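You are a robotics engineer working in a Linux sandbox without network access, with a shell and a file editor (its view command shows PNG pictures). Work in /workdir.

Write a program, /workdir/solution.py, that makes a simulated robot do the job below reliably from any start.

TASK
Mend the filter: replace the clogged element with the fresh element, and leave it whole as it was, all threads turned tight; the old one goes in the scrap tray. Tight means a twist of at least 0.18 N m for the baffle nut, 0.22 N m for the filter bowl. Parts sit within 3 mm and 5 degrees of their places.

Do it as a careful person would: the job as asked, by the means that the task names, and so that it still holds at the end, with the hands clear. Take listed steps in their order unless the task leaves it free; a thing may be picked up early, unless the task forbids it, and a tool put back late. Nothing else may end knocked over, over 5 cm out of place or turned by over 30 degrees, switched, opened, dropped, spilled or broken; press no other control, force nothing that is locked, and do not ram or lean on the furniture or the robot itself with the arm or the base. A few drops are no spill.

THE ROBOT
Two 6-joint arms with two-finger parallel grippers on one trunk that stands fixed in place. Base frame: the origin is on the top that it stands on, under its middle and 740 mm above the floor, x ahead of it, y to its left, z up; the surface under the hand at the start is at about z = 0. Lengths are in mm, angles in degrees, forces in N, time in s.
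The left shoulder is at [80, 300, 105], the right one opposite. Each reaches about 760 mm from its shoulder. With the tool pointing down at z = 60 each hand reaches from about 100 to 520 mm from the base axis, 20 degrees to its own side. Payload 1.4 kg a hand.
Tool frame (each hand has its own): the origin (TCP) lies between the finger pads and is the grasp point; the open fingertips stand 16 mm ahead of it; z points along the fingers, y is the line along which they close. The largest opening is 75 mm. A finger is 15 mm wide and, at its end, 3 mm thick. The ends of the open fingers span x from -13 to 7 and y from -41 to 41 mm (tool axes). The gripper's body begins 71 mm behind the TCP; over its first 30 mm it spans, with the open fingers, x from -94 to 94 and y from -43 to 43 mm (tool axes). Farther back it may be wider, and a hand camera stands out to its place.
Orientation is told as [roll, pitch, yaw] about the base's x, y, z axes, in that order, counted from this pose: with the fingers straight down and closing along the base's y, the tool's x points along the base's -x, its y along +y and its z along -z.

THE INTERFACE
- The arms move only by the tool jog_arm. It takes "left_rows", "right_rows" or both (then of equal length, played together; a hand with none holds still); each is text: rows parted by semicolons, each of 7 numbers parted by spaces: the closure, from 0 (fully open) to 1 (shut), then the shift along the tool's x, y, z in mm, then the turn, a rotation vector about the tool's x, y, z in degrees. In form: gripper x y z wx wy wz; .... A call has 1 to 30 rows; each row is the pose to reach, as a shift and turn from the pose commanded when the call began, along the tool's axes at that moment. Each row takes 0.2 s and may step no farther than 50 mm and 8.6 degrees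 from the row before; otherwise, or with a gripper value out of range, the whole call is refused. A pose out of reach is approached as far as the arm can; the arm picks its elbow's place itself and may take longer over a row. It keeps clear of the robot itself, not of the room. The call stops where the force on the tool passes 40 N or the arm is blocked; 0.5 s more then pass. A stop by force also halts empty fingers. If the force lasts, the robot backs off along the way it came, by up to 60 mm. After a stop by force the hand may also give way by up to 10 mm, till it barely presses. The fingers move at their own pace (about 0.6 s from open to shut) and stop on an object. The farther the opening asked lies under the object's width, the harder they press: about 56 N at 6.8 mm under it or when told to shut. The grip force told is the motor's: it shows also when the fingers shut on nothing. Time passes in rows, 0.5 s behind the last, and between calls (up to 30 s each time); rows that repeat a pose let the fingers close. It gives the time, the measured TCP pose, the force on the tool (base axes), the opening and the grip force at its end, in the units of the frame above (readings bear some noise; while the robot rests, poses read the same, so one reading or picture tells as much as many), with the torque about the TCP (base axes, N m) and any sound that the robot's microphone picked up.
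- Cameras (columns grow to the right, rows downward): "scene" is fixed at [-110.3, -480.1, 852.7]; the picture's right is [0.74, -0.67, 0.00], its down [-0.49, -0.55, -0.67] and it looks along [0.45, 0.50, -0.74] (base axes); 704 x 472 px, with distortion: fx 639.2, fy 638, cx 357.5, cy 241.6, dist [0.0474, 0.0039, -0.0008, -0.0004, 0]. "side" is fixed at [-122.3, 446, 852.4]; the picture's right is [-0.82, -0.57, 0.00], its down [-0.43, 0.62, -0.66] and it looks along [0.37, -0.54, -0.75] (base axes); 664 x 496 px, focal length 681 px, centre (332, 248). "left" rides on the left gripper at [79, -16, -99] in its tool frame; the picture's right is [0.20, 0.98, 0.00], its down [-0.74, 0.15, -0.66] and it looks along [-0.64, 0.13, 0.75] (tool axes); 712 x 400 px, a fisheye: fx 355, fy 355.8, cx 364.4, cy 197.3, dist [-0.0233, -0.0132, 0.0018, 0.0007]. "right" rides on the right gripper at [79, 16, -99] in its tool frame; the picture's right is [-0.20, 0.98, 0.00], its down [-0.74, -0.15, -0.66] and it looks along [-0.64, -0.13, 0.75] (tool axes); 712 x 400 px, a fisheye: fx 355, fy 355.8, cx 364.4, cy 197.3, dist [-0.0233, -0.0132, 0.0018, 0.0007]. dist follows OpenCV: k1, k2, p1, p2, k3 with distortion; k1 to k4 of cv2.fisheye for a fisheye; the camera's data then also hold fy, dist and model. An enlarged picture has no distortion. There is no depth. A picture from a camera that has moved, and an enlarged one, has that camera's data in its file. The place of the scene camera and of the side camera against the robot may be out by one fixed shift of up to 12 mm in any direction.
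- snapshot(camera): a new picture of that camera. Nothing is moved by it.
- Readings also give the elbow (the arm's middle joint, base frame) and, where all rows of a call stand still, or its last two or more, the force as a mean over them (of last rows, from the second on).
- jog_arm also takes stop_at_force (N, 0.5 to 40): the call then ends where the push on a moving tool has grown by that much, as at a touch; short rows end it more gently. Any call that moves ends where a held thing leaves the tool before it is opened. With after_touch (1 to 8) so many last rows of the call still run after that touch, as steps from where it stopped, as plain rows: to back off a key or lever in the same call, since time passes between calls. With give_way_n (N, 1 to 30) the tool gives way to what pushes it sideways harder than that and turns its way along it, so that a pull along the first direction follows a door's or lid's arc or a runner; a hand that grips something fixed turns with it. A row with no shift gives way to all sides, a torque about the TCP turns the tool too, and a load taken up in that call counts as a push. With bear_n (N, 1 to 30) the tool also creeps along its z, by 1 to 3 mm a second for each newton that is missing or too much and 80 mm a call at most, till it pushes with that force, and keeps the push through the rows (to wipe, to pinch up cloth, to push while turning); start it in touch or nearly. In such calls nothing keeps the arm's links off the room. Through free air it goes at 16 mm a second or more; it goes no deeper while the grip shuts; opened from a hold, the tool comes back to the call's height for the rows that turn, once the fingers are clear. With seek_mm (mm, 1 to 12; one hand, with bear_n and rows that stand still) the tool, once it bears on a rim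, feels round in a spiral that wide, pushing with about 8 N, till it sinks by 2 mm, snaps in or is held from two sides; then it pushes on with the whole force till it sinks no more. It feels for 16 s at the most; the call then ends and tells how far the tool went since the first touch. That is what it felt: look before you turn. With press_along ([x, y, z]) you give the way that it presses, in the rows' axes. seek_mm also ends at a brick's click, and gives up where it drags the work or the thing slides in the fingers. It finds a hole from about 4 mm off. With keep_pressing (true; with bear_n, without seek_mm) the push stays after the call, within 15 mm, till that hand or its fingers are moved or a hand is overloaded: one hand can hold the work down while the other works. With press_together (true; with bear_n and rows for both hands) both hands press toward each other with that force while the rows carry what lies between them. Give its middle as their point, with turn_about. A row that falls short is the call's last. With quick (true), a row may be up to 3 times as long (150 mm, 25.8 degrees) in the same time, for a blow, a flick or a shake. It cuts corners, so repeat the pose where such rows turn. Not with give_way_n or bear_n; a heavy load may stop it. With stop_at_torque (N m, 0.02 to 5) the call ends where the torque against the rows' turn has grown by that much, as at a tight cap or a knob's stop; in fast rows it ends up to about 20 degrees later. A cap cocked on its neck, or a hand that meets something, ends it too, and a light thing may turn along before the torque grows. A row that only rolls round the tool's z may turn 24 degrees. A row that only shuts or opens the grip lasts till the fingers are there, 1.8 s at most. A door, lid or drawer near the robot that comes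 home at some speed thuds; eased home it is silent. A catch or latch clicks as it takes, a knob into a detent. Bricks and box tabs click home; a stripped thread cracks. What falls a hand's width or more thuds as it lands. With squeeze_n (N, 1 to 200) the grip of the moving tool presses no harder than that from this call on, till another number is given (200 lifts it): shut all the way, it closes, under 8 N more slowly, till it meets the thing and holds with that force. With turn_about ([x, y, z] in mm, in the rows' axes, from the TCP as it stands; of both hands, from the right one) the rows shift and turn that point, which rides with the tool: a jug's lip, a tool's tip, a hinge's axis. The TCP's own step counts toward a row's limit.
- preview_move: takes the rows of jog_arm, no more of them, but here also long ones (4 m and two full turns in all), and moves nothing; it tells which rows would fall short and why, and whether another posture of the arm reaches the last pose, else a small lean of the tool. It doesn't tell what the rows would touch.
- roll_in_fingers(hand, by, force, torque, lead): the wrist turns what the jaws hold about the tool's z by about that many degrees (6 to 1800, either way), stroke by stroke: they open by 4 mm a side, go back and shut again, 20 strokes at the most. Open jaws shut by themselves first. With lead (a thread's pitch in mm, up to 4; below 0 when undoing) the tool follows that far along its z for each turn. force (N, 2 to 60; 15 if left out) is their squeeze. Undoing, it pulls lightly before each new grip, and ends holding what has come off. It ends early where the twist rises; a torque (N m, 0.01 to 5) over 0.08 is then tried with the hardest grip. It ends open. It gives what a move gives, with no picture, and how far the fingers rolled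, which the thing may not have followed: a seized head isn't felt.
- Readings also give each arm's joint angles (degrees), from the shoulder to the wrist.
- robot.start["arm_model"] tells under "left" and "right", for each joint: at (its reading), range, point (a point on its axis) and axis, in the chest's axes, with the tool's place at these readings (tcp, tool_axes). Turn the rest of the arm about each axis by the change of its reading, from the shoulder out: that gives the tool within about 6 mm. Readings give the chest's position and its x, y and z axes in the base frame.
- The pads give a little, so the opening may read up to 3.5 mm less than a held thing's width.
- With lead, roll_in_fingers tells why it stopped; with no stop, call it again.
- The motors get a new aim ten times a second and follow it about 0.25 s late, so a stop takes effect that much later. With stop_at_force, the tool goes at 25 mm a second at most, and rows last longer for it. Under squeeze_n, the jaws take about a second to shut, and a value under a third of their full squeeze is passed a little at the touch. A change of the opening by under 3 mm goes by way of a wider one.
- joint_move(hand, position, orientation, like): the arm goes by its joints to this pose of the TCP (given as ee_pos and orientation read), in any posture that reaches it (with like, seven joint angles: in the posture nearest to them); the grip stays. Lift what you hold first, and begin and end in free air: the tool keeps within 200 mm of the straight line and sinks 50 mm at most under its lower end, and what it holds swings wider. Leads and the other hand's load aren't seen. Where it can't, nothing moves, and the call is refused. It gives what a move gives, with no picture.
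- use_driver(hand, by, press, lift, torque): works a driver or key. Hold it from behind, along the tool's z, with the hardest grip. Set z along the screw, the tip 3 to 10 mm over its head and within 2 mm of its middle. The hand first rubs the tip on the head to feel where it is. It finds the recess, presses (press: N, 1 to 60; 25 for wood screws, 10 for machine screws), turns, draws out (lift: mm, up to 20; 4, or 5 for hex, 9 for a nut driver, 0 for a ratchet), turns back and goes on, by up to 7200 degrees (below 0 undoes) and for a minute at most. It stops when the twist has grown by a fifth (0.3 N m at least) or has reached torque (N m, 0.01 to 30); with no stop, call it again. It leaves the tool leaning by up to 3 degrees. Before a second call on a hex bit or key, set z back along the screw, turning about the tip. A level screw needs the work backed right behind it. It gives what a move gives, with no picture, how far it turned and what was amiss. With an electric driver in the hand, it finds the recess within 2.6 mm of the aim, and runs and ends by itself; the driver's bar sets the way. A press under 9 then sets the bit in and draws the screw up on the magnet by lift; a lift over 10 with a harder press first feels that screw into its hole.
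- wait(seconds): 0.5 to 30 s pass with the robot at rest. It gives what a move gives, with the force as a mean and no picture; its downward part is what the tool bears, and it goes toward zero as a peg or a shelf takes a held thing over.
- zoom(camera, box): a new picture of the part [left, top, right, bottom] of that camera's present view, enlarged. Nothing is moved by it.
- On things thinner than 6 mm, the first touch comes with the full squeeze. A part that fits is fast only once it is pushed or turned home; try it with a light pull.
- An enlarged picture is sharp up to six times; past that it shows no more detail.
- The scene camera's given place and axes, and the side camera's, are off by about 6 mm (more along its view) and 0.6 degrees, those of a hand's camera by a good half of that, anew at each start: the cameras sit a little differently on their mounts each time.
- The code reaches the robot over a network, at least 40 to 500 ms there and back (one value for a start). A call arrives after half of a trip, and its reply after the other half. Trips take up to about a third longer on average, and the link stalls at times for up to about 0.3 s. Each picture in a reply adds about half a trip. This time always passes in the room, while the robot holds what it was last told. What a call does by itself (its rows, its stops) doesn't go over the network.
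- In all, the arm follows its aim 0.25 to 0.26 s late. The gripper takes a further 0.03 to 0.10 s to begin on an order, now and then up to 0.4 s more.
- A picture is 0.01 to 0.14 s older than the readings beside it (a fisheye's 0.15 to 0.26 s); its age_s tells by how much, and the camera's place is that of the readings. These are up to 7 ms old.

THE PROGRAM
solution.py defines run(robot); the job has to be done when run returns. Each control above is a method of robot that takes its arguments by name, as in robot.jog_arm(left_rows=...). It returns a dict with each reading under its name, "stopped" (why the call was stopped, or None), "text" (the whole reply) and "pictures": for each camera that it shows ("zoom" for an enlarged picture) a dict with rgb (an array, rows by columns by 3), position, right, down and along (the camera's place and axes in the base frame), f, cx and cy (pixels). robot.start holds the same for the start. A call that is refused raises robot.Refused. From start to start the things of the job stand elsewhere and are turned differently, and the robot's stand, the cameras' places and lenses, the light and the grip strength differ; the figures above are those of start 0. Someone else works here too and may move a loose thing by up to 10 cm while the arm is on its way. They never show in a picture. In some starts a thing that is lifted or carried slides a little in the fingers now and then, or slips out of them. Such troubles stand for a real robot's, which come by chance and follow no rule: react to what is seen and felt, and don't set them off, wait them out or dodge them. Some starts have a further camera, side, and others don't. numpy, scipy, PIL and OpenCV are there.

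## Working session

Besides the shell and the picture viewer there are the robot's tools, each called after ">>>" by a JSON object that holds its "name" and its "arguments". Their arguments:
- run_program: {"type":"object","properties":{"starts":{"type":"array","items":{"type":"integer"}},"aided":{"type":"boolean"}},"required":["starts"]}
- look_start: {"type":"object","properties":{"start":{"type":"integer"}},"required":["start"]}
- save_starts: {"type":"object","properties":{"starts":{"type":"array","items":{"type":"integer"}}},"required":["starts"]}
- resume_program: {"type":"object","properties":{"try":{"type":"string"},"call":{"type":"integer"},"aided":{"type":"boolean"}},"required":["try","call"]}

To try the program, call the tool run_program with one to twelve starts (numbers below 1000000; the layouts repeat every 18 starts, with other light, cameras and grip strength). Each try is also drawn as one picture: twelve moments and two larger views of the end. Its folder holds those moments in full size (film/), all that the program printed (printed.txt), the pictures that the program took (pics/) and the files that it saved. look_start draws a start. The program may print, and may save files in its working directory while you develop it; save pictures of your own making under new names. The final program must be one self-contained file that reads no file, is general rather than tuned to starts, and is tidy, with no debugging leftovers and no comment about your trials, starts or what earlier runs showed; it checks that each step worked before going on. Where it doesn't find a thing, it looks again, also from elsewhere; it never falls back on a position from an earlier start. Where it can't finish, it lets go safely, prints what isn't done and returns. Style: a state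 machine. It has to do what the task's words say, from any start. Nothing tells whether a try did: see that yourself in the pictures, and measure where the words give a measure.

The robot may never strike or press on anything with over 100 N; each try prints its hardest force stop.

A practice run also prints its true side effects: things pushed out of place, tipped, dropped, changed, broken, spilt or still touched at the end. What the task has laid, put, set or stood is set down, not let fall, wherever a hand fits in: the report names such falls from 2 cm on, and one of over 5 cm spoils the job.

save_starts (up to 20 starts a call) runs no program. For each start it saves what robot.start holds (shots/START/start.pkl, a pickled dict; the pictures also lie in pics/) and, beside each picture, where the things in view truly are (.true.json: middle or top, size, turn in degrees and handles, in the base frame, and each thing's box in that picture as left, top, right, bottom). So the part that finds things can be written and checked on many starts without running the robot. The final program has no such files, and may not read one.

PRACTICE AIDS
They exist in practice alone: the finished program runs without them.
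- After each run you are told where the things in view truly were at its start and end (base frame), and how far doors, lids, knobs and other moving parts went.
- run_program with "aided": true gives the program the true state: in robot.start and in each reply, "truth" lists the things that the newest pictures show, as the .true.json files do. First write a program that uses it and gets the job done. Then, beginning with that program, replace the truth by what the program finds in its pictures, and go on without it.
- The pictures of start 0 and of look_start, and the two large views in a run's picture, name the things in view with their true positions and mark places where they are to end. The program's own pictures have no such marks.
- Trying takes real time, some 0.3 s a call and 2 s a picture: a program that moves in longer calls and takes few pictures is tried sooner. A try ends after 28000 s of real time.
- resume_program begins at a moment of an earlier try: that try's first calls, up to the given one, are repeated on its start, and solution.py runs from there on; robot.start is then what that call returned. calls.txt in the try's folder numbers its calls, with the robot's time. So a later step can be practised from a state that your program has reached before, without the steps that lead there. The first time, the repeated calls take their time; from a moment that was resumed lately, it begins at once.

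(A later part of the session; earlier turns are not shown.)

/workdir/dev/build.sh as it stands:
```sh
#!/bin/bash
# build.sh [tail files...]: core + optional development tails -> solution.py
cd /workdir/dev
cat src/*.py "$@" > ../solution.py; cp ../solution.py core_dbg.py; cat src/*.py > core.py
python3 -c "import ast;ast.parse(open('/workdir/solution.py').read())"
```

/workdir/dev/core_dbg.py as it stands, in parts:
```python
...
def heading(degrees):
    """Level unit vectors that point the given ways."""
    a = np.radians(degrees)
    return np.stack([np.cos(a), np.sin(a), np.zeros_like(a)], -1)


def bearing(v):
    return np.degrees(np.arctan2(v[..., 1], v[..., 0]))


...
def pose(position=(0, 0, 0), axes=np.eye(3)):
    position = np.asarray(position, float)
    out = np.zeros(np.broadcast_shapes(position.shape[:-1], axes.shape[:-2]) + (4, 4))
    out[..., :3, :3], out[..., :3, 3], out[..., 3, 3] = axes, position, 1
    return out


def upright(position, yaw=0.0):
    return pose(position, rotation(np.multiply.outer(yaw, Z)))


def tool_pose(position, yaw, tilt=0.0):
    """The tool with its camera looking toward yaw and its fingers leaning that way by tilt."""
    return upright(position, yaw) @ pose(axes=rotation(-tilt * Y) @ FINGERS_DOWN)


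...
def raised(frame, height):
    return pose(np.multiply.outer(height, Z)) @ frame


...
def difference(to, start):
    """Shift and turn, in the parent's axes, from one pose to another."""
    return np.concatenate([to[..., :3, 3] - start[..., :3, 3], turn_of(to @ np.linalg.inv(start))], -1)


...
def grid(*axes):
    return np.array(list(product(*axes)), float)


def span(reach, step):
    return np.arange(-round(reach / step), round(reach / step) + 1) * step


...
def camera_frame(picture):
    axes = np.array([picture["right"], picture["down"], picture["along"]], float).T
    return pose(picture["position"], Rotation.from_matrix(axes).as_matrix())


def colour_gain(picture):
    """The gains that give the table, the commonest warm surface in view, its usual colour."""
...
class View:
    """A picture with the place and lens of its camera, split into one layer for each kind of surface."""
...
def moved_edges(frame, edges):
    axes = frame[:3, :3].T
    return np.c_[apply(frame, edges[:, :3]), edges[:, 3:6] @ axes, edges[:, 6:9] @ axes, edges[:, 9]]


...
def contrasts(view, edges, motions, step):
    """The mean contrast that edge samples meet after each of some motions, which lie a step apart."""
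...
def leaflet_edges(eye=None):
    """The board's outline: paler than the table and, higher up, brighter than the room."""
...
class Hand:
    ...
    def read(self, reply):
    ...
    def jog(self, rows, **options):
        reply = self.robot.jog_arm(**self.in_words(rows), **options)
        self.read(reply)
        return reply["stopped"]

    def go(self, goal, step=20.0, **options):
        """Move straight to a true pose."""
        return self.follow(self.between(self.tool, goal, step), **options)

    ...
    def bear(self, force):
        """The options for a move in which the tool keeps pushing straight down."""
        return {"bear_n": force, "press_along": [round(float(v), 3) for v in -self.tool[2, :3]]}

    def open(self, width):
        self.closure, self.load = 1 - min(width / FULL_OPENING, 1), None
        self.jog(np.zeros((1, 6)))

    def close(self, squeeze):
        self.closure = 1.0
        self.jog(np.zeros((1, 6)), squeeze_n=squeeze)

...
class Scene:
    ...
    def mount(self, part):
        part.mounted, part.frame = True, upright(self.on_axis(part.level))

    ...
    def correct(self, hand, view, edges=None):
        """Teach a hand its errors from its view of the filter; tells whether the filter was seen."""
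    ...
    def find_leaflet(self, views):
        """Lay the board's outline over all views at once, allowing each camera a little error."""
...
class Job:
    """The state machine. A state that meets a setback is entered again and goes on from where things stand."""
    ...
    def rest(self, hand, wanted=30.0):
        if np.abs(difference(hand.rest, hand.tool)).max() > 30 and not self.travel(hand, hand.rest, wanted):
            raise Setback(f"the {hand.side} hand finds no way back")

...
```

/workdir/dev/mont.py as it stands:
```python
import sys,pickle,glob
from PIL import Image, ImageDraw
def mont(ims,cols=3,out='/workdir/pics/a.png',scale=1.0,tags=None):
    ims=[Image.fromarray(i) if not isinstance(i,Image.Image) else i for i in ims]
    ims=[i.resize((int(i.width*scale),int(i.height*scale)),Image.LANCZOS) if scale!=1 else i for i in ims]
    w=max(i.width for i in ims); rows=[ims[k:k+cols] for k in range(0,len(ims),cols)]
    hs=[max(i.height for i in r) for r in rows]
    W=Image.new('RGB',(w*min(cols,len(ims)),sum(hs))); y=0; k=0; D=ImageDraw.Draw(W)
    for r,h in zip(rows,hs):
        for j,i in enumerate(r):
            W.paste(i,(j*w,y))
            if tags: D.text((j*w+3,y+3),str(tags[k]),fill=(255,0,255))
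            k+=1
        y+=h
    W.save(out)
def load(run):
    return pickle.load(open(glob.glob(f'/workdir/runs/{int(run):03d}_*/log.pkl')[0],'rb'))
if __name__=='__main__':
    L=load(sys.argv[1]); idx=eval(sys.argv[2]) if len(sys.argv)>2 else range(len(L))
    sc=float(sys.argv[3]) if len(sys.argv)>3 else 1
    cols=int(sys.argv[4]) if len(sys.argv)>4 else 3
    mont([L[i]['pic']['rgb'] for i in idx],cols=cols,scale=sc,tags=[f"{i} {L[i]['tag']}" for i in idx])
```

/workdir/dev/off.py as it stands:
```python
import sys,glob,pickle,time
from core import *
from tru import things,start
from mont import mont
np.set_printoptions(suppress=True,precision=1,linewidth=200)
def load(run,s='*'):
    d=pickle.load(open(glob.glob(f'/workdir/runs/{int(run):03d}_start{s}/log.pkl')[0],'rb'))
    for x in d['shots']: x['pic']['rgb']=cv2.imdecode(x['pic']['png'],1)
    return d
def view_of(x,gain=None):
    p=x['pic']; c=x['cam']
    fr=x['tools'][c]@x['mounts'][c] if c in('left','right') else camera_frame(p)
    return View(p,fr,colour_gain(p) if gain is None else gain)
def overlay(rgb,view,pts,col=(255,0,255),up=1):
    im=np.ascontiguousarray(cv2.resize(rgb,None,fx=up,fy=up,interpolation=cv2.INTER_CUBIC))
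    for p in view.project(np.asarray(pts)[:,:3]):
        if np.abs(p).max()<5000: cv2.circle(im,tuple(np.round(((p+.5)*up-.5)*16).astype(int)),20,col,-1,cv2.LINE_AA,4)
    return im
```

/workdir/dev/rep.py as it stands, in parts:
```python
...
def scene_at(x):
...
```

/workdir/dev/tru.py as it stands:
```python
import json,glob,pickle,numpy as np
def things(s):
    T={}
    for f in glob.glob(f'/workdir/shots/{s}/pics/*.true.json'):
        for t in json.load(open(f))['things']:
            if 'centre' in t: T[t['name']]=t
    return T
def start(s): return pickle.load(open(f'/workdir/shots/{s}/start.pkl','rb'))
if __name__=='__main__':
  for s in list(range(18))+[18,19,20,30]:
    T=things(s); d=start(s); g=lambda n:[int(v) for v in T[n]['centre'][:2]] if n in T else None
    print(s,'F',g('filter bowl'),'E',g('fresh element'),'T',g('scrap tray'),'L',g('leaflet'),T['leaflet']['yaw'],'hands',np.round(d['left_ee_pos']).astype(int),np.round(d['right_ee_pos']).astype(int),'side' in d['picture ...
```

```bash
cd /workdir; cat > dev/sl.sh <<'E'
#!/bin/bash
# sl.sh RUN START from to : compact log lines between two call numbers
awk -v a=${3:-0} -v b=${4:-99999} '{n=$1; if($1=="!"||$1=="pv"||$1=="miss"||$1=="sound"||$1=="SETBACK")n=$2; if($1=="==")n=$3; if(n+0>=a&&n+0<=b)print}' /workdir/runs/$(printf %03d $1)_start$2/log.txt | sed -E 's/ +/ /g; s/\[ /[/g; s/; the commanded.*//' | cut -c1-${5:-190}
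E
chmod +x dev/sl.sh; echo 53; dev/sl.sh 28 53 40 | grep -v spot | tail -12; echo 48;  dev/sl.sh 28 48 45 80;  dev/sl.sh 28 48 250 305 | uniq -f2 | head -30
```

```text
53
41 65s find_fingers True [83.1 -20.9 -99.9]
43 65s correct True L[-31. 344.5 142.2] y-99 l2 w75.4 F[1 0 0] Mz0.02 d [-17.8 0.3 -2.5 1.1 1.7 1.7] q0.83 n126
46 73s correct False L[-16.9 346.4 145.3] y-61 l1 w75.4 F[-2 1 0] Mz0.02 d [0. 0. 0. -0. -0. -0.]
49 76s correct True L[-15.4 343.7 148.5] y-15 l1 w75.4 F[-1 1 0] Mz0.00 d [-1.3 0.7 3.2 0.4 -0.2 -0.2] q0.95 n92
52 80s correct True L[-57.4 113.9 146.7] y-59 l0 w75.4 F[-1 1 0] Mz0.00 d [5.3 0.6 -4. 0.5 0.3 -0.2] q0.86 n81
55 84s correct True L[-11.6 82. 148.9] y-109 l0 w75.4 F[-2 2 -1] Mz0.02 d [-2.3 -0.5 -1.5 0.2 -0.2 0.2] q0.94 n134
58 89s correct True L[-68.1 49. 147.8] y-10 l1 w75.4 F[0 -1 0] Mz0.02 d [1.5 0.8 -0.2 0.3 -0.4 -0.1] q0.89 n125
== REMOVE_BOWL 58 cpu 28
65 106s approach right tilt 0 aside -88 merit 12 rank 0
66 106s correct True R[-0.6 -1.8 161. ] y-40 l3 w74.7 F[0 -1 0] Mz0.00 d [0.6 -1.5 -0.4 -0.2 -0. -0.1] q0.87 n75
69 112s correct True R[-1.7 -2.1 90.3] y-40 l1 w74.7 F[1 0 0] Mz-0.04 d [-1.8 -1.6 0.4 -0.1 -0.6 0. ] q0.89 n73
72 116s grip bowl R[-0.2 0.3 89.2] y-40 l0 w54.8 F[0 0 0] Mz-0.04 hold [-0.4 0. 39.2] 0 -0
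48
46 85s find_fingers True [83.1 -17.3 -101.9]
48 85s correct True L[23.8 241.1 147.5] y-98 l4 w75.0 F[1 0 1] Mz0.02 d [-8.9 1. 3.2 0.4 -3.3 1.6] q0.92 n147
48 85s spot tray True q0.98 n60 me [5.6 221.5 0. ] t0 true [10. 220. 13.] t0
51 92s correct True L[31.2 242.1 145.7] y-61 l1 w75.0 F[-1 0 0] Mz-0.01 d [0.3 1. -0.4 0.1 -0.1 -0.1] q0.84 n77
54 96s correct True L[34.1 240.5 145.1] y-15 l0 w75.0 F[0 1 -1] Mz0.02 d [0.5 0.5 -0.3 0.1 0.1 -0. ] q1.00 n131
57 101s correct True L[-69.6 110.2 148.4] y-57 l1 w75.0 F[-1 1 -1] Mz-0.02 d [-0.1 0.4 -1.1 0.5 0.1 -0.1] q0.88 n99
60 105s correct True L[-14.1 82.2 149.2] y-107 l0 w75.0 F[-1 1 0] Mz-0.01 d [-1.3 -1.2 -2. 0.1 0. 0. ] q0.92 n134
63 111s correct True L[-68.2 45.3 149.4] y-8 l0 w75.0 F[1 -1 -2] Mz0.03 d [0.9 0.4 -0.1 0.4 -0.2 -0. ] q0.98 n129
== REMOVE_BOWL 63 cpu 31
67 120s approach left tilt 7 aside -88 merit 11 rank 0
68 120s correct False L[-0.5 1. 166.4] y-145 l9 w75.0 F[1 0 1] Mz0.03 d [0. 0. 0. -0. -0. -0.] q0.88 n73
SETBACK 68 the left hand does not see the filter
== REMOVE_BOWL 68 cpu 34
71 125s approach left tilt 14 aside -88 merit 10 rank 0
72 125s correct True L[0.8 2. 159.8] y-145 l15 w75.0 F[-1 0 0] Mz0.00 d [-1. 0. -1.4 0.1 -0. -0.1] q0.87 n53
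75 130s correct True L[1.5 2.9 90.2] y-145 l14 w75.0 F[0 -1 1] Mz0.00 d [-0.6 1.4 0.2 -0. 0. 0. ] q0.90 n62
76 133s grip bowl L[2. 1.5 89.2] y-145 l14 w54.1 F[-1 0 0] Mz0.02 hold [-2.6 -0.1 39.2] 14 0
77 139s turn bowl L[-3.1 -2.8 90.7] y22 l14 w54.1 F[-2 3 0] Mz-0.01 b168 g29
 pv 250 row 15: joint 4, 6 at its end 
 pv 251 row 16: joint 4 at its end 
 pv 252 row 17: joint 4, 6 at its end 
 pv 253 row 16: joint 4 at its end 
 pv 254 row 17: joint 4, 6 at its end 
 pv 255 row 18: joint 4 at its end 
 pv 257 row 13: joint 4 at its end 
257 478s approach !
SETBACK 257 the right hand finds no way back
== FIT_NUT 257 cpu 62
 pv 258 row 15: joint 4, 6 at its end 
 pv 260 row 16: joint 4 at its end 
 pv 261 row 17: joint 4, 6 at its end 
 pv 262 row 16: joint 4 at its end 
 pv 263 row 17: joint 4, 6 at its end 
 pv 264 row 18: joint 4 at its end 
 pv 266 row 13: joint 4 at its end 
266 478s approach !
SETBACK 266 the right hand finds no way back
== FIT_NUT 266 cpu 67
 pv 267 row 15: joint 4, 6 at its end 
 pv 269 row 16: joint 4 at its end 
 pv 270 row 17: joint 4, 6 at its end 
 pv 271 row 16: joint 4 at its end 
 pv 272 row 17: joint 4, 6 at its end 
 pv 273 row 18: joint 4 at its end 
 pv 275 row 13: joint 4 at its end 
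275 478s approach !
SETBACK 275 the right hand finds no way back
== FIT_NUT 275 cpu 71
```

```bash
cd /workdir; for s in 38 39 40 41 42 44 45 46 47 49; do echo "-- $s $(grep -E '^==' runs/028_start$s/log.txt | awk '{printf "%s:%s ",substr($2,1,9),$3}') pv $(grep -c ' pv ' runs/028_start$s/log.txt)"; grep -E "miss|sound| False" runs/028_start$s/log.txt | grep -vE "spot|comes_up" | awk '$1>45||$1=="miss"||$1=="sound"' | sed -E 's/ +/ /g; s/ F\[[^]]*\] Mz[-0-9.]*//' | cut -c1-170; done
```

```text
-- 38 SURVEY:0 REMOVE_BO:68 REMOVE_NU:125 SCRAP_CLO:206 FIT_FRESH:254 FIT_NUT:282 FIT_BOWL:377  pv 24
 miss 124 lift [ 0.3 -0. -7.9 -0.1 0.2 -0.1] []
 miss 205 lift [ -0.4 -1.4 -12.4 -0.1 0.4 -0.1] []
 miss 282 lift [ 1.6 1.9 -10.9 -0.4 -0.5 0.5] []
-- 39 SURVEY:0 REMOVE_BO:61 REMOVE_NU:121 REMOVE_NU:133 SCRAP_CLO:224 FIT_FRESH:250 FIT_NUT:274 FIT_BOWL:372  pv 10
 miss 223 lift [-0.6 -0.7 -7.8 0.2 -0.1 -0.3] []
 miss 274 lift [ 0.9 0.7 -7.8 0. 0.3 0. ] []
-- 40 SURVEY:0 REMOVE_BO:64 REMOVE_NU:117 SCRAP_CLO:195 FIT_FRESH:218 FIT_NUT:240 FIT_BOWL:332  pv 0
52 81s correct False L[ 20.9 392.2 145.5] y-61 l1 w75.1 d [ 0. 0. 0. -0. -0. -0.] q0.49 n33
 miss 194 lift [ 0.1 0.2 -8.6 -0. 0. 0. ] []
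211 389s gauge clogged False R[ 16.8 221.1 96.9] y65 l7 w29.3 hold [ 1.1 -0.6 29.3] 4 1 q0.55 n51 me [ 16. 220.9 87.6] t3 true [ 10. 222. 82.] t0
 miss 217 lift [ 1.3 0.9 -7.2 -0.2 0.2 0. ] []
 miss 240 lift [ 2.2 0.9 -10.1 -0.6 0.4 0.1] []
-- 41 SURVEY:0 REMOVE_BO:58 REMOVE_NU:111 SCRAP_CLO:195 FIT_FRESH:222 FIT_NUT:249 FIT_BOWL:340  pv 1
 miss 221 lift [ 0.8 -0.4 -7.3 0.1 0.4 0. ] []
 miss 249 lift [ 1.5 -0.2 -9.2 0. -0.1 -0.1] []
-- 42 SURVEY:0 REMOVE_BO:58 REMOVE_NU:113 SCRAP_CLO:187 FIT_FRESH:216 FIT_NUT:240 FIT_BOWL:522  pv 1
 miss 186 lift [ 1.1 -0.8 -8.7 -0.5 0.1 -0.1] []
 miss 240 lift [ 1.1 0.6 -8.9 -0.1 -0.4 0. ] []
249 472s look_at nut False R[ -11.8 -271.7 143.2] y100 l0 w50.4 q0.30 n16 me [-224.2 -123.2 9. ] t0 true [-224. -114. 9.] t0
-- 44 SURVEY:0 REMOVE_BO:58 REMOVE_NU:114 SCRAP_CLO:204 FIT_FRESH:248 FIT_NUT:272 FIT_BOWL:366  pv 19
46 76s correct False L[ 5.4 299.5 145.1] y-60 l0 w75.1 d [ 0. 0. 0. 0. -0. -0.] q0.27 n9
 miss 203 lift [-1. -1. -7.2 -0.3 0.5 -0. ] []
 miss 247 lift [ 0.3 0.8 -8.5 0.1 0.3 0. ] []
-- 45 SURVEY:0 REMOVE_BO:62 REMOVE_NU:116 SCRAP_CLO:193 FIT_FRESH:217 FIT_NUT:242 FIT_BOWL:333  pv 0
 miss 115 lift [ 0.3 -0.9 -8.4 -0.4 -0.4 0.1] []
 miss 192 lift [-0.9 -1. -9.6 -0.1 0.3 -0. ] []
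 miss 242 lift [ 0.2 0.5 -8.3 0.1 -0.1 0.1] []
-- 46 SURVEY:0 REMOVE_BO:61 REMOVE_NU:119 SCRAP_CLO:194 FIT_FRESH:221 FIT_NUT:247 FIT_BOWL:335  pv 0
 miss 118 lift [ 0.3 -0.9 -8.6 -0.1 0.2 -0.1] []
 miss 193 lift [-0.5 0.7 -9.5 -0. 0.2 -0. ] []
 miss 247 lift [ 0.5 1.1 -8.2 0.2 -0.1 0. ] []
-- 47 SURVEY:0 REMOVE_BO:58 REMOVE_NU:114 SCRAP_CLO:193 FIT_FRESH:219 FIT_FRESH:292 FIT_NUT:304 FIT_BOWL:408  pv 43
46 71s correct False L[ 72.2 334.8 145.6] y-100 l0 w74.9 d [ 0. 0. 0. 0. 0. -0.] q0.44 n59
 miss 113 lift [ 2.9 0.6 -9.7 -0.2 0.9 0.6] []
 miss 292 lift [ 0.7 2.9 -17.7 1.9 0.6 0.1] []
-- 49 SURVEY:0 REMOVE_BO:75 REMOVE_NU:130 SCRAP_CLO:208 FIT_FRESH:231 FIT_NUT:253 FIT_BOWL:342  pv 0
46 87s correct False L[-30.3 396. 144. ] y-61 l1 w75.3 d [ 0. 0. 0. -0. 0. 0.]
49 93s correct False L[-27.4 395.4 145.4] y-15 l0 w75.3 d [0. 0. 0. 0. 0. 0.] q0.34 n25
 miss 207 lift [ -0.2 -1.5 -11.8 -0. 0.6 -0.1] []
 miss 230 lift [ 1.2 0.2 -7.8 -0.1 0.1 -0. ] []
```

```bash
cd /workdir; echo 42; dev/sl.sh 28 42 236 290 150| grep -v "spot.*False"; grep -E "turn" runs/028_start42/log.txt | awk '$1>255&&$1<525{for(i=1;i<=NF;i++){if($i~/^Mz/)m=substr($i,3); if($i~/^b-?[0-9]/)b=substr($i,2)}; printf "%s%s:%s ",($5=="stopped"?"S":""),b,m}'; echo; echo 39; dev/sl.sh 28 39 121 140 150; echo 47; dev/sl.sh 28 47 219 304 170 | grep -v " pv "; echo 48; dev/sl.sh 28 48 225 250 170
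```

```text
42
238 454s lower fresh -0.9 R[-2.1 1. 80.2] y-16 l1 w28.7 F[1 1 5] Mz0.01
 miss 240 lift [1.1 0.6 -8.9 -0.1 -0.4 0. ] []
240 458s lift R[-1.9 0.5 116.5] y-16 l1 w55.1 F[1 0 0] Mz0.02
240 458s let_go fresh R[-1.9 0.5 116.5] y-16 l1 w55.1 F[1 0 0] Mz0.02
== FIT_NUT 240 cpu 55
244 466s approach right tilt 0 aside 0 merit 11 rank 0
249 472s spot nut True q0.30 n16 me [-224.2 -123.2 9. ] t0 true [-224. -114. 9.] t0
249 472s find nut 
249 472s look_at nut False R[-11.8 -271.7 143.2] y100 l0 w50.4 F[0 -1 -2] Mz-0.02 q0.30 n16 me [-224.2 -123.2 9. ] t0 true [-224. -114. 9.] t0
 pv 250 row 1: the arm would meet the robot's body; short by 117.0 mm and 23.0 degrees; another posture of the arm reaches the last pose)
252 482s approach right tilt 0 aside -50 merit 10 rank 0
253 482s look_at nut True R[-224.5 -123.1 71.2] y45 l1 w50.4 F[0 -1 1] Mz-0.03 q0.95 n56 me [-222.7 -117.3 11.2] t0 true [-224. -114. 9.] t0
257 488s grip nut R[-222. -118.3 24. ] y44 l0 w25.0 F[0 0 0] Mz0.00 hold [-0.2 0.1 21.8] -0 -0
258 490s lift nut R[-222. -119. 61.7] y44 l1 w25.0 F[-1 0 -1] Mz0.02
259 490s gauge nut True R[-222. -119. 61.7] y44 l1 w25.0 F[-1 0 -1] Mz0.02 hold [1.4 0.1 21.1] -1 -1 q0.98 n51 me [-222.7 -119.9 49.6] t1 true [-224. 
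262 496s approach right tilt -1 aside 88 merit 4 rank 0
263 496s correct nut True R[-3.6 1.2 131. ] y142 l1 w25.0 F[0 -1 -1] Mz-0.04 d [-1.8 0.1 -1.2 0.2 0.2 0. ] q0.98 n129
264 496s gauge nut True R[-3.6 1.2 131. ] y142 l1 w25.0 F[0 -1 -1] Mz-0.04 hold [1.7 0.1 20.7] -1 -1 q0.87 n45 me [-2.3 0.4 119.3] t1 true [-3. 1. 119
267 503s lower nut 0.1 R[-0.7 0.7 116.8] y142 l2 w24.9 F[2 3 6] Mz0.05
268 505s turn nut R[-0.3 0.1 115.3] y103 l2 w25.0 F[-2 -1 6] Mz0.03 b2121 g23
270 508s comes_up nut False R[-0.1 0.4 115.3] y103 l2 w24.8 F[1 2 8] Mz0.00
273 512s correct True R[-0.6 -2.5 99.5] y140 l3 w50.1 F[1 1 0] Mz0.02 d [0.7 -0.7 -0.6 0. -0.1 -0.2] q0.92 n82
276 517s grip nut R[0.1 -0.4 120. ] y142 l1 w24.8 F[-1 -3 1] Mz-0.02 hold [-0.3 0.1 24.1] -1 -0
277 519s turn nut R[0. -0.4 119.9] y103 l2 w24.8 F[0 -1 1] Mz0.05 b2082 g23
280 524s grip nut R[0.4 -0.6 118.6] y141 l1 w25.0 F[-1 0 1] Mz-0.03 hold [-0.6 -0. 22.8] -1 0
281 525s turn nut R[-0.4 -1. 118.1] y103 l2 w24.9 F[-1 -2 0] Mz0.04 b2043 g22
284 530s grip nut R[-1. 0.7 119.1] y141 l1 w24.1 F[1 1 0] Mz-0.01 hold [1.2 0.1 23.4] -1 -0
285 532s turn nut R[-0.1 -0. 118.3] y103 l2 w23.7 F[-4 -7 0] Mz0.05 b2005 g23
288 537s grip nut R[-0.5 0.3 118. ] y142 l1 w24.1 F[0 -1 0] Mz0.00 hold [0.6 -0. 22.5] -1 0
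289 538s turn nut R[0.2 -1.3 117.2] y103 l2 w23.7 F[-3 -5 0] Mz0.06 b1966 g22
2121:0.03 2082:0.05 2043:0.04 2005:0.05 1966:0.06 1927:0.03 1887:0.06 1848:0.05 1810:0.00 1771:0.01 1733:0.02 1694:0.03 1655:0.04 1616:0.05 1577:0.04 1538:0.04 1500:0.04 1460:-0.02 1422:0.05 1383:0.00 1344:0.06 1305:0.05 1267:0.04 1229:-0.02 1190:0.02 1152:0.07 1113:0.06 1074:0.06 1035:0.04 997:0.05 958:0.06 919:0.05 880:0.10 842:0.06 804:0.06 765:0.04 726:0.05 687:0.05 647:0.01 608:0.07 569:0.05 531:0.07 492:0.05 453:0.04 414:0.02 377:0.07 338:0.09 299:0.08 260:0.04 221:0.04 183:0.03 144:-0.01 105:0.05 67:0.06 28:0.08 -11:0.12 S-15:-0.06 -18:0.06 -21:0.03 -25:0.20 -28:0.20 -31:0.20 -34:0.24 -37:0.26 -40:0.30 -43:0.44 -47:0.44 
39
121 212s look_at bowl True R[29. -212.4 104.7] y17 l14 w75.0 F[0 0 -3] Mz0.03 q0.98 n121 me [30.5 -212.3 49.1] t0 true [34. -207. 49.] t0
== REMOVE_NUT 121 cpu 40
125 220s approach right tilt 7 aside -88 merit 11 rank 0
126 220s correct True R[-1.3 -0.1 158. ] y-35 l9 w50.0 F[-1 -2 -1] Mz0.03 d [0.3 -0.6 -0. -0.1 -0.1 -0.1] q0.87 n97
129 225s correct True R[-1.9 0.4 115. ] y-35 l7 w50.0 F[0 0 0] Mz-0.02 d [-0.4 0.5 0.1 0. -0.1 0. ] q0.89 n88
131 228s grip nut ! R[-0.6 -0.1 109.6] y-35 l7 w32.1 F[0 -2 -1] Mz0.07
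SETBACK 131 the grip on the baffle nut is 32 mm wide
133 231s lift R[0.9 1. 150.6] y-35 l8 w74.7 F[2 2 0] Mz-0.01
133 231s let_go R[0.9 1. 150.6] y-35 l8 w74.7 F[2 2 0] Mz-0.01
== REMOVE_NUT 133 cpu 43
 pv 137 row 1: joint 6 at its end 
 pv 139 row 14: joint 4, 6 at its end 
 pv 140 row 15: joint 4, 6 at its end 
47
219 406s look_at clogged True L[15.6 220.2 77.2] y-45 l5 w54.8 F[0 1 -2] Mz0.01 q0.88 n87 me [19.2 216.2 24.6] t0 true [17. 216. 24.] t0
== FIT_FRESH 219 cpu 50
272 444s approach left tilt 35 aside -50 merit 1 rank 37
273 444s look_at fresh True L[-34.2 -171.5 81.6] y-130 l35 w54.8 F[0 1 -1] Mz0.03 q0.89 n89 me [-36.3 -177.3 20.9] t0 true [-34. -175. 20.] t0
278 452s grip fresh L[-32. -172.9 26.9] y-130 l35 w29.3 F[-1 1 0] Mz0.00 hold [-6.1 0. 26. ] 33 -0
279 454s lift fresh L[-32.4 -171. 61.3] y-130 l34 w29.3 F[1 -5 2] Mz0.02
280 454s gauge fresh True L[-32.4 -171. 61.3] y-130 l34 w29.3 F[1 -5 2] Mz0.02 hold [-4.2 0.2 26.1] 32 -0 q0.98 n57 me [-35.3 -174.1 55.2] t1 true [-34. -172. 54.] t1
283 459s approach left tilt 34 aside 0 merit 20 rank 0
284 459s correct fresh True L[-5.1 3.1 137.2] y-71 l33 w29.3 F[0 0 0] Mz0.01 d [-2.1 0.7 0.5 0.6 -0.3 -0.1] q0.85 n47
285 459s gauge fresh True L[-5.1 3.1 137.2] y-71 l33 w29.3 F[0 0 0] Mz0.01 hold [-4. 0.1 26.2] 31 -0 q0.59 n34 me [-3.9 -0.7 131. ] t1 true [-3. 0. 130.] t1
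291 470s lower fresh 7.0 L[-2.5 1.8 83.2] y-70 l34 w29.3 F[-2 2 7] Mz0.00
 miss 292 lift [0.7 2.9 -17.7 1.9 0.6 0.1] []
292 472s lift fresh ! L[-1.8 4.7 117.5] y-70 l32 w29.3 F[-1 0 -1] Mz0.00
SETBACK 292 the left hand has stopped 18 mm short
== FIT_FRESH 292 cpu 68
295 474s approach left tilt 33 aside 0 merit 20 rank 0
296 474s correct fresh True L[-0.4 4.2 137.3] y-70 l34 w29.3 F[1 -1 0] Mz-0.03 d [0.6 0.6 0.4 0.1 -0.2 0.2] q0.83 n44
297 474s gauge fresh True L[-0.4 4.2 137.3] y-70 l34 w29.3 F[1 -1 0] Mz-0.03 hold [-4.4 0.1 26.4] 31 -1 q0.69 n41 me [1.1 0. 130.9] t1 true [2. 1. 130.] t1
302 484s lower fresh 6.7 L[-2.3 3. 83.1] y-70 l34 w29.3 F[-1 1 5] Mz0.04
304 487s lift L[-3.5 5.6 112.9] y-70 l32 w55.4 F[1 0 -1] Mz0.03
304 487s let_go fresh L[-3.5 5.6 112.9] y-70 l32 w55.4 F[1 0 -1] Mz0.03
== FIT_NUT 304 cpu 69
48
229 448s approach right tilt 0 aside 0 merit 12 rank 0
230 448s look_at fresh True R[-59.8 -154. 76.1] y61 l0 w55.0 F[0 0 0] Mz0.00 q1.00 n99 me [-60.8 -151.1 22.1] t0 true [-62. -150. 20.] t0
234 456s grip fresh R[-61.9 -151.3 33.4] y60 l0 w29.2 F[-1 0 0] Mz-0.04 hold [-0.7 -0.1 31.3] 0 0
235 458s lift fresh R[-62.6 -151.1 69.9] y60 l0 w29.2 F[0 0 -1] Mz0.01
236 458s gauge fresh True R[-62.6 -151.1 69.9] y60 l0 w29.2 F[0 0 -1] Mz0.01 hold [-1.1 -0.1 32.2] 0 -0 q0.84 n83 me [-62.2 -150.1 57.6] t0 true [-65. -148. 56.] t0
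239 464s approach right tilt 0 aside 80 merit 18 rank 0
240 464s correct fresh True R[-1.1 -2.5 144.6] y144 l2 w28.8 F[0 0 -1] Mz0.03 d [-0.7 -0. 0.1 0. -0. -0.1] q0.86 n89
241 464s gauge fresh True R[-1.1 -2.5 144.6] y144 l2 w28.8 F[0 0 -1] Mz0.03 hold [-1. -0.1 33.8] 0 -0 q0.75 n74 me [-1.7 -1.6 130.8] t2 true [-3. -1. 131.] t3
246 475s lower fresh -0.3 R[1.9 -0.6 83.5] y144 l1 w28.8 F[0 2 5] Mz0.00
 miss 248 lift [-0.3 0.5 -11. -0.3 0.7 -0.1] []
248 478s lift R[2. -0.5 118.3] y144 l1 w54.7 F[0 -1 0] Mz0.01
248 478s let_go fresh R[2. -0.5 118.3] y144 l1 w54.7 F[0 -1 0] Mz0.01
== FIT_NUT 248 cpu 57
 pv 249 row 15: joint 4, 6 at its end 
 pv 250 row 15: joint 4, 6 at its end 
```

```bash
cd /workdir/dev; cat > x3.py <<'E'


np.set_printoptions(suppress=True, precision=1, linewidth=220)
def say(*a):
    with open('log.txt','a') as f: print(*a,file=f)
def run(robot):
    class P:
        start=robot.start; Refused=robot.Refused
        def __getattr__(s,n):
            def c(**k):
                s.last=r=getattr(robot,n)(**k); return r
            return c
    p=P(); J=Job(p); S=J.scene; h=J.hands[0]
    S.find_leaflet([View(q,camera_frame(q),colour_gain(q)) for q in robot.start['pictures'].values()])
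    def st(tag): say(tag,h.tool[:3,3],np.array(p.last['right_ft_force']),(p.last['stopped'] or '')[:60],'|',[l[:200] for l in p.last['text'].split('\n') if ':' not in l[:20] or l[:4] not in('left','righ','cloc','ches')][:3] if tag in('bear','reset') else '')
    J.rest(h); h.close(20)
    for r in (220,340):
      for mode in ('none','reset','force','wait'):
        top=tool_pose(h.chain.base+r*heading(-25.)+60*Z,-25.); h.go(top); h.go(top); h.go(raised(top,-25),5); st('--- %d %s'%(r,mode))
        h.jog(np.zeros((14,6)),**h.bear(4)); st('bear')
        if mode=='reset': h.go(raised(h.tool,-6),1,stop_at_force=0.5); st('reset')
        if mode=='force': h.go(raised(h.tool,2*p.last['right_ft_force'][2])); st('force')
        if mode=='wait': h.read(p.wait(seconds=2)); st('wait')
        g=raised(h.tool,30); h.go(g,10); say('   miss',difference(h.tool,g))
E
./build.sh x3.py
```

```text
(no output)
```

>>> {"name": "run_program", "arguments": {"starts": [3,5], "aided": true}}

```text
start 3: the program ran to its end; ended at 118 s after 49 calls; force stops 0; side effects: none; picture: runs/029_start3/film.png
truly, at the start (base frame, mm): fresh element middle [197.0, -160.0, 20.0], turned -177.0 degrees; baffle nut middle [280.0, -10.0, 99.0], turned -90.0 degrees; filter bowl middle [280.0, -10.0, 99.0], turned -90.0 degrees; clogged element middle [280.0, -10.0, 70.0], turned -90.0 degrees; scrap tray top [290.0, 210.0, 4.0], turned -90.0 degrees; scrap tray middle [290.0, 210.0, 13.0], turned -90.0 degrees; leaflet middle [478.0, 9.0, 133.0], turned -91.0 degrees
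truly, at the end (base frame, mm): fresh element middle [197.0, -160.0, 20.0], turned -177.0 degrees; baffle nut middle [280.0, -10.0, 99.0], turned -90.0 degrees; filter bowl middle [280.0, -10.0, 99.0], turned -90.0 degrees; clogged element middle [280.0, -10.0, 70.0], turned -90.0 degrees; scrap tray top [290.0, 210.0, 4.0], turned -90.0 degrees; scrap tray middle [290.0, 210.0, 13.0], turned -90.0 degrees; leaflet middle [478.0, 9.0, 133.0], turned -91.0 degrees

start 5: the program ran to its end; ended at 97 s after 49 calls; force stops 0; side effects: none; picture: runs/029_start5/film.png
truly, at the start (base frame, mm): fresh element middle [169.0, -119.0, 20.0], turned -60.0 degrees; baffle nut middle [280.0, -10.0, 99.0], turned -90.0 degrees; filter bowl middle [280.0, -10.0, 99.0], turned -90.0 degrees; clogged element middle [280.0, -10.0, 70.0], turned -90.0 degrees; scrap tray top [290.0, 210.0, 4.0], turned -90.0 degrees; scrap tray middle [290.0, 210.0, 13.0], turned -90.0 degrees; leaflet middle [627.0, -60.0, 133.0], turned -85.0 degrees
truly, at the end (base frame, mm): fresh element middle [169.0, -119.0, 20.0], turned -60.0 degrees; baffle nut middle [280.0, -10.0, 99.0], turned -90.0 degrees; filter bowl middle [280.0, -10.0, 99.0], turned -90.0 degrees; clogged element middle [280.0, -10.0, 70.0], turned -90.0 degrees; scrap tray top [290.0, 210.0, 4.0], turned -90.0 degrees; scrap tray middle [290.0, 210.0, 13.0], turned -90.0 degrees; leaflet middle [627.0, -60.0, 133.0], turned -85.0 degrees
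```

```bash
cd /workdir; cat runs/029_start3/log.txt | cut -c1-330; cut -c1-70 runs/029_start5/log.txt
```

```text
--- 220 none [ 258.5 -392.    37.9] [-0.6 -0.2  1.4]  | 
bear [ 258.8 -392.    15.8] [ 0.1 -1.3  4.6]  | ["right joints allow a turn about the tool's z of: [120.0, -120.0]"]
   miss [-0.9  0.8 -9.   0.2  0.4  0.1]
--- 220 reset [ 259.8 -393.    39.7] [-0.3  1.2  0.6]  | 
bear [ 259.7 -393.4   16. ] [-0.2  0.4  5. ]  | ["right joints allow a turn about the tool's z of: [120.0, -120.0]"]
reset [ 258.2 -392.8   16.4] [-0.3 -0.6  0. ] stopped in row 2 (right hand): the force on the tool changed | ["right joints allow a turn about the tool's z of: [120.0, -120.0]", "stopped in row 2 (right hand): the force on the tool changed by as much as was asked; the commanded pose now lies on the row's line, as far along as th
   miss [ 1.  -0.6 -3.2  0.   0.  -0. ]
--- 220 force [ 259.2 -392.4   37.7] [ 0.9 -0.6  0.5]  | 
bear [ 259.5 -393.1   16. ] [-0.1  0.   5.6]  | ["right joints allow a turn about the tool's z of: [120.0, -120.0]"]
force [ 257.1 -391.9   18.6] [ 0.8  0.8 -0.6]  | 
   miss [ 2.2 -0.6  0.3 -0.2 -0.5 -0. ]
--- 220 wait [ 258.4 -392.3   39.3] [0.1 0.4 0.4]  | 
bear [ 258.7 -392.5   15.8] [-0.6  0.2  5.6]  | ["right joints allow a turn about the tool's z of: [120.0, -120.0]"]
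wait [ 258.7 -392.5   15.8] [-0.2 -0.1  5.4]  | 
   miss [-0.8  0.2 -8.1  0.4  0.4  0. ]
--- 340 none [ 368.1 -443.2   36.6] [ 2.7 -1.3  0.1]  | 
bear [ 368.  -443.4   16.1] [ 0.2 -0.9  5. ]  | ["right joints allow a turn about the tool's z of: [120.0, -120.0]"]
   miss [ -0.9   0.2 -12.2   0.2   0.5  -0.1]
--- 340 reset [ 367.5 -443.8   39. ] [0.4 0.1 0.3]  | 
bear [ 367.  -443.6   16.2] [0.4 0.  5. ]  | ["right joints allow a turn about the tool's z of: [120.0, -120.0]"]
reset [ 366.  -442.7   17. ] [ 0.5 -0.2 -0.5] stopped in row 2 (right hand): the force on the tool changed | ["right joints allow a turn about the tool's z of: [120.0, -120.0]", "stopped in row 2 (right hand): the force on the tool changed by as much as was asked; the commanded pose now lies on the row's line, as far along as th
   miss [ 1.  -0.7 -4.7  0.   0.   0. ]
--- 340 force [ 367.8 -444.3   40.8] [-1.2 -0.5  0. ]  | 
bear [ 367.6 -444.2   16.2] [ 0.7 -0.9  5.8]  | ["right joints allow a turn about the tool's z of: [120.0, -120.0]"]
force [ 366.2 -443.6   17.5] [-0.3  0.7 -0.5]  | 
   miss [ 1.1 -0.9 -2.8  0.   0.  -0.1]
--- 340 wait [ 367.7 -442.7   40.6] [-0.5 -1.5  1.9]  | 
bear [ 368.  -442.9   16.3] [ 1.  -0.1  5. ]  | ["right joints allow a turn about the tool's z of: [120.0, -120.0]"]
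wait [ 368.  -442.9   16.3] [0.  0.1 4.5]  | 
   miss [ -0.3   0.6 -10.    0.2   0.4  -0. ]
--- 220 none [ 260.1 -392.3   38.3] [ 0.4 -0.2  0.3]  | 
bear [ 260.  -392.3   16.2] [ 0.7 -0.6  5.9]  | ["right joints allow a
   miss [ 0.5  0.4 -7.6  0.2  0.5 -0. ]
--- 220 reset [ 261.4 -395.    38.9] [-0.5  0.7  0.9]  | 
bear [ 261.5 -395.7   16.1] [ 0.4 -0.7  5.8]  | ["right joints allow a
reset [ 260.5 -394.9   17.2] [-0.6  1.1 -0.9] stopped in row 3 (right 
   miss [-1.4 -0.9 -4.2  0.   0.1 -0.1]
--- 220 force [ 257.7 -391.    36.8] [ 0.7 -0.5  1.2]  | 
bear [ 257.7 -390.8   16.3] [-0.4  0.   5.4]  | ["right joints allow a
force [ 255.3 -389.5   18. ] [ 0.5  0.6 -1.4]  | 
   miss [ 2.1 -0.2  0.3 -0.2 -0.4  0.1]
--- 220 wait [ 259.  -392.5   39.6] [0.3 1.  0.8]  | 
bear [ 259.2 -392.    16.2] [-1.7  0.5  5.2]  | ["right joints allow a
wait [ 259.1 -392.2   16.2] [ 0.  -0.1  6.4]  | 
   miss [ -0.2  -0.6 -11.3   0.2   0.4  -0.1]
--- 340 none [ 370.2 -444.9   36.4] [0.9 0.5 0.7]  | 
bear [ 370.  -444.5   16. ] [ 1.7 -0.9  4.6]  | ["right joints allow a
   miss [ -0.4   1.2 -13.5   0.3   0.6   0.1]
--- 340 reset [ 369.  -444.4   40.3] [ 0.1 -0.3  0. ]  | 
bear [ 369.1 -444.8   15.7] [ 1.9 -0.3  4.8]  | ["right joints allow a
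reset [ 367.9 -443.9   17.8] [-0.9  0.7  0.6] stopped in row 3 (right 
   miss [ 0.  -0.6 -5.4  0.1  0.3  0.4]
--- 340 force [ 366.3 -443.3   39.8] [-2.3  2.3  0. ]  | 
bear [ 366.5 -443.    16. ] [ 1.1 -0.6  5.6]  | ["right joints allow a
force [ 365.3 -442.2   18.7] [ 0.6  1.2 -1. ]  | 
   miss [ 0.5  0.6 -2.8  0.1  0.2  0. ]
--- 340 wait [ 368.7 -443.6   39.9] [ 0.3 -0.2  0.1]  | 
bear [ 368.3 -443.8   15.7] [ 0.8 -0.7  6.3]  | ["right joints allow a
wait [ 368.3 -443.8   15.8] [ 2.3 -1.1  4.5]  | 
   miss [ -0.6   0.3 -12.    0.2   0.5   0. ]
```

```bash
cd /workdir/dev; cat > t24.py <<'E'
"when did resting things move, and how far did loads slide?"
import sys,glob,pickle,numpy as np
for f in sys.argv[1:]:
  for dn in sorted(glob.glob('/workdir/runs/%s*'%f)):
    d=pickle.load(open(dn+'/log.pkl','rb')); last={}; out=[]
    for x in d['shots']:
        held=[h['load'] for h in x['hands'].values()]
        for k,t in x['truth'].items():
            c=np.array(t['centre']); 
            if k in last and k not in held and last[k][1] is False and np.linalg.norm(c-last[k][0])>6 and c[2]<60 and last[k][0][2]<60: out.append('%s moved %s->%s calls %d..%d %s'%(k,last[k][0],c,last[k][2],x['n'],x['stack']))
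            last[k]=(c,k in held,x['n'] if k not in last or not np.array_equal(c,last[k][0]) or True else 0)
    print(dn[-11:],out)
E
python3 t24.py 024 025 028; grep -h gauge ../runs/028*/log.txt | sed -E 's/.*gauge ([a-z]+) ([A-Za-z]+).*hold \[ *([-0-9.]+) +([-0-9.]+) +([-0-9.]+) *\] ([-0-9]+) ([-0-9]+) (q[0-9.]+).*/\1 \5 \8/' | awk '{a[$1]=a[$1]" "int($2+.5)} END{for(k in a)print k,a[k]}'
```

```text
/024_start0 []
/025_start1 []
025_start11 []
025_start17 []
/025_start2 []
/025_start3 []
/025_start7 []
028_start38 []
028_start39 []
028_start40 []
028_start41 []
028_start42 ["baffle nut moved [137. -74.   9.]->[  56. -124.    9.] calls 235..245 ['FIT_NUT', 'look_at']"]
028_start44 []
028_start45 []
028_start46 []
028_start47 []
028_start48 []
028_start49 []
028_start53 []
nut  23 20 20 21 21 20 24 21 20 22 21 21 21 21 21 21 21 21 21 20 21 22 21 20 22 21 19 24 23 21 23
clogged  29 30 28 28 29 29 32 32 29 30 33 34 33 32 32 34 33 33 29 30 31 34
fresh  32 33 32 32 32 32 31 32 31 31 32 35 30 30 31 33 26 26 26 32 34 31 30
bowl  39 40 38 38 37 37 38 38 39 39 39 38 40 40 39 39 38 38 39 38 38 38 38 38 37 38 38 37 38 39 39 38 38 41 38 38 40 40 38 41 38 41
```

```bash
cd /workdir/dev
cat > t25.py <<'E'
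from off import *
for dn in sorted(glob.glob('/workdir/runs/02[458]*')):
    d=pickle.load(open(dn+'/log.pkl','rb')); s=int(dn.split('start')[1]); T=things(s%18); x=d['shots'][-1]; L=x['frames']['leaflet']; F=x['frames']['filter']
    Lt=upright([*T['leaflet']['centre'][:2],0],T['leaflet']['yaw']+90); off=np.r_[F[:2,3]-T['filter bowl']['centre'][:2],0]
    e=np.linalg.inv(pose(off)@Lt)@L; print(s,e[:2,3],round(float(bearing(e[:3,0]))),'frame off',off[:2],end=' | ')
E
python3 t25.py
```

```text
0 [12.1  6.9] 7 frame off [-4.7 -2.5] | 1 [-3.5 10.4] 1 frame off [-4.8 -9.1] | 11 [5.9 6.5] 0 frame off [7.7 6. ] | 17 [25.6 -0.3] 1 frame off [-7.4 -3. ] | 2 [11.5 -8.9] 5 frame off [ 4.7 -6.2] | 3 [15.4 -4.5] 1 frame off [-1.4 -4.2] | 7 [-15.3  10.3] 1 frame off [ 1.1 -0.5] | 38 [-11.9  -8.7] 0 frame off [ 4.1 -4.3] | 39 [3.1 9.4] 1 frame off [-1.3 -3.3] | 40 [ 0.6 -6.3] -1 frame off [6.9 1.2] | 41 [-11.2   6.7] 0 frame off [ 8.7 -5.7] | 42 [ 4.3 20.3] -3 frame off [-8.4  1.3] | 44 [30.1  6.8] 2 frame off [-27.5  -6.7] | 45 [ 9.9 -1. ] -1 frame off [-5.9  5.9] | 46 [-11.5   7.1] 1 frame off [10.   1.8] | 47 [-6.5  6.6] 0 frame off [8. 7.] | 48 [ 2.6 -9.5] -1 frame off [-3.6  2.2] | 49 [  2.2 -11.7] -1 frame off [ 6.6 -3.6] | 53 [13.1 -2.4] -4 frame off [-6.8 -2.2] | 
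```

```bash
cd /workdir/dev; cat > t26.py <<'E'
from rep import *
def fl(views,around,reach,step,turn):
    axes=span(reach,step),span(reach,step),span(turn,step/2.4); trials=grid(*axes); frames=around@upright(trials*[1,1,0],trials[:,2]); total=0
    for v in views:
        sc=contrasts(v,moved_edges(around,leaflet_edges()),frames@np.linalg.inv(around),step*.8).reshape([len(a) for a in axes]); total=total+sc+maximum_filter(sc,3)
    return frames[total.argmax()]
E=[]
for dn in sorted(glob.glob('/workdir/runs/02[458]*')):
    run,s=dn.split('/')[-1].split('_start'); d=load(run,s); s=int(s); T=things(s%18); x=d['shots'][-1]; L=x['frames']['leaflet']; F=x['frames']['filter']; views=[]
    for x in d['shots']:
        if x['stack'][0]=='SURVEY' and x['pic'].get('model')=='fisheye':
            S,h,v=scene_at(x); S.filter.frame=F
            for p in(S.bowl,S.nut,S.clogged): S.mount(p)
            if S.correct(h,v,whole_filter_edges): views.append(v)
    Lt=upright([*T['leaflet']['centre'][:2],0],T['leaflet']['yaw']+90); off=np.r_[F[:2,3]-T['filter bowl']['centre'][:2],0]; t=time.time()
    e=[np.linalg.inv(pose(off)@Lt)@l for l in(L,fl(views,L,42,6,8))]; e=[np.r_[q[:2,3],bearing(q[:3,0])] for q in e]; E.append(e); print(s,len(views),e[0].round(),e[1].round(),end=' | ')
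print(np.mean(E,0),np.std(E,0),time.time()-t)
E
python3 t26.py
```

```text
0 10 [12.  7.  7.] [ 1. -1. -1.] | 1 5 [-3. 10.  1.] [ 3. -2.  1.] | 11 6 [ 6.  7. -0.] [-0. -5. -0.] | 17 5 [26. -0.  1.] [ 7. 11.  4.] | 2 6 [12. -9.  5.] [-1. -4.  2.] | 3 6 [15. -4.  1.] [ 3. -5. -2.] | 7 5 [-15.  10.   1.] [ -3. -14.  -4.] | 38 6 [-12.  -9.  -0.] [0. 9. 2.] | 39 6 [3. 9. 1.] [ 3. -3. -2.] | 40 5 [ 1. -6. -1.] [ 1. -6. -1.] | 41 6 [-11.   7.  -0.] [  1. -17.  -2.] | 42 6 [ 4. 20. -3.] [4. 8. 2.] | 44 4 [30.  7.  2.] [-1. 30.  4.] | 45 6 [10. -1. -1.] [4. 5. 2.] | 46 6 [-11.   7.   1.] [ 1. -5. -1.] | 47 5 [-6.  7. -0.] [-0. -5. -0.] | 48 6 [ 3. -9. -1.] [ 3. 15.  1.] | 49 7 [  2. -12.  -1.] [ -4. -18.  -4.] | 53 5 [13. -2. -4.] [8. 4. 4.] | [[ 4.   2.   0.5]
 [ 1.5 -0.1  0.3]] [[12.1  8.5  2.4]
 [ 2.9 11.2  2.4]] 0.5565378665924072
```

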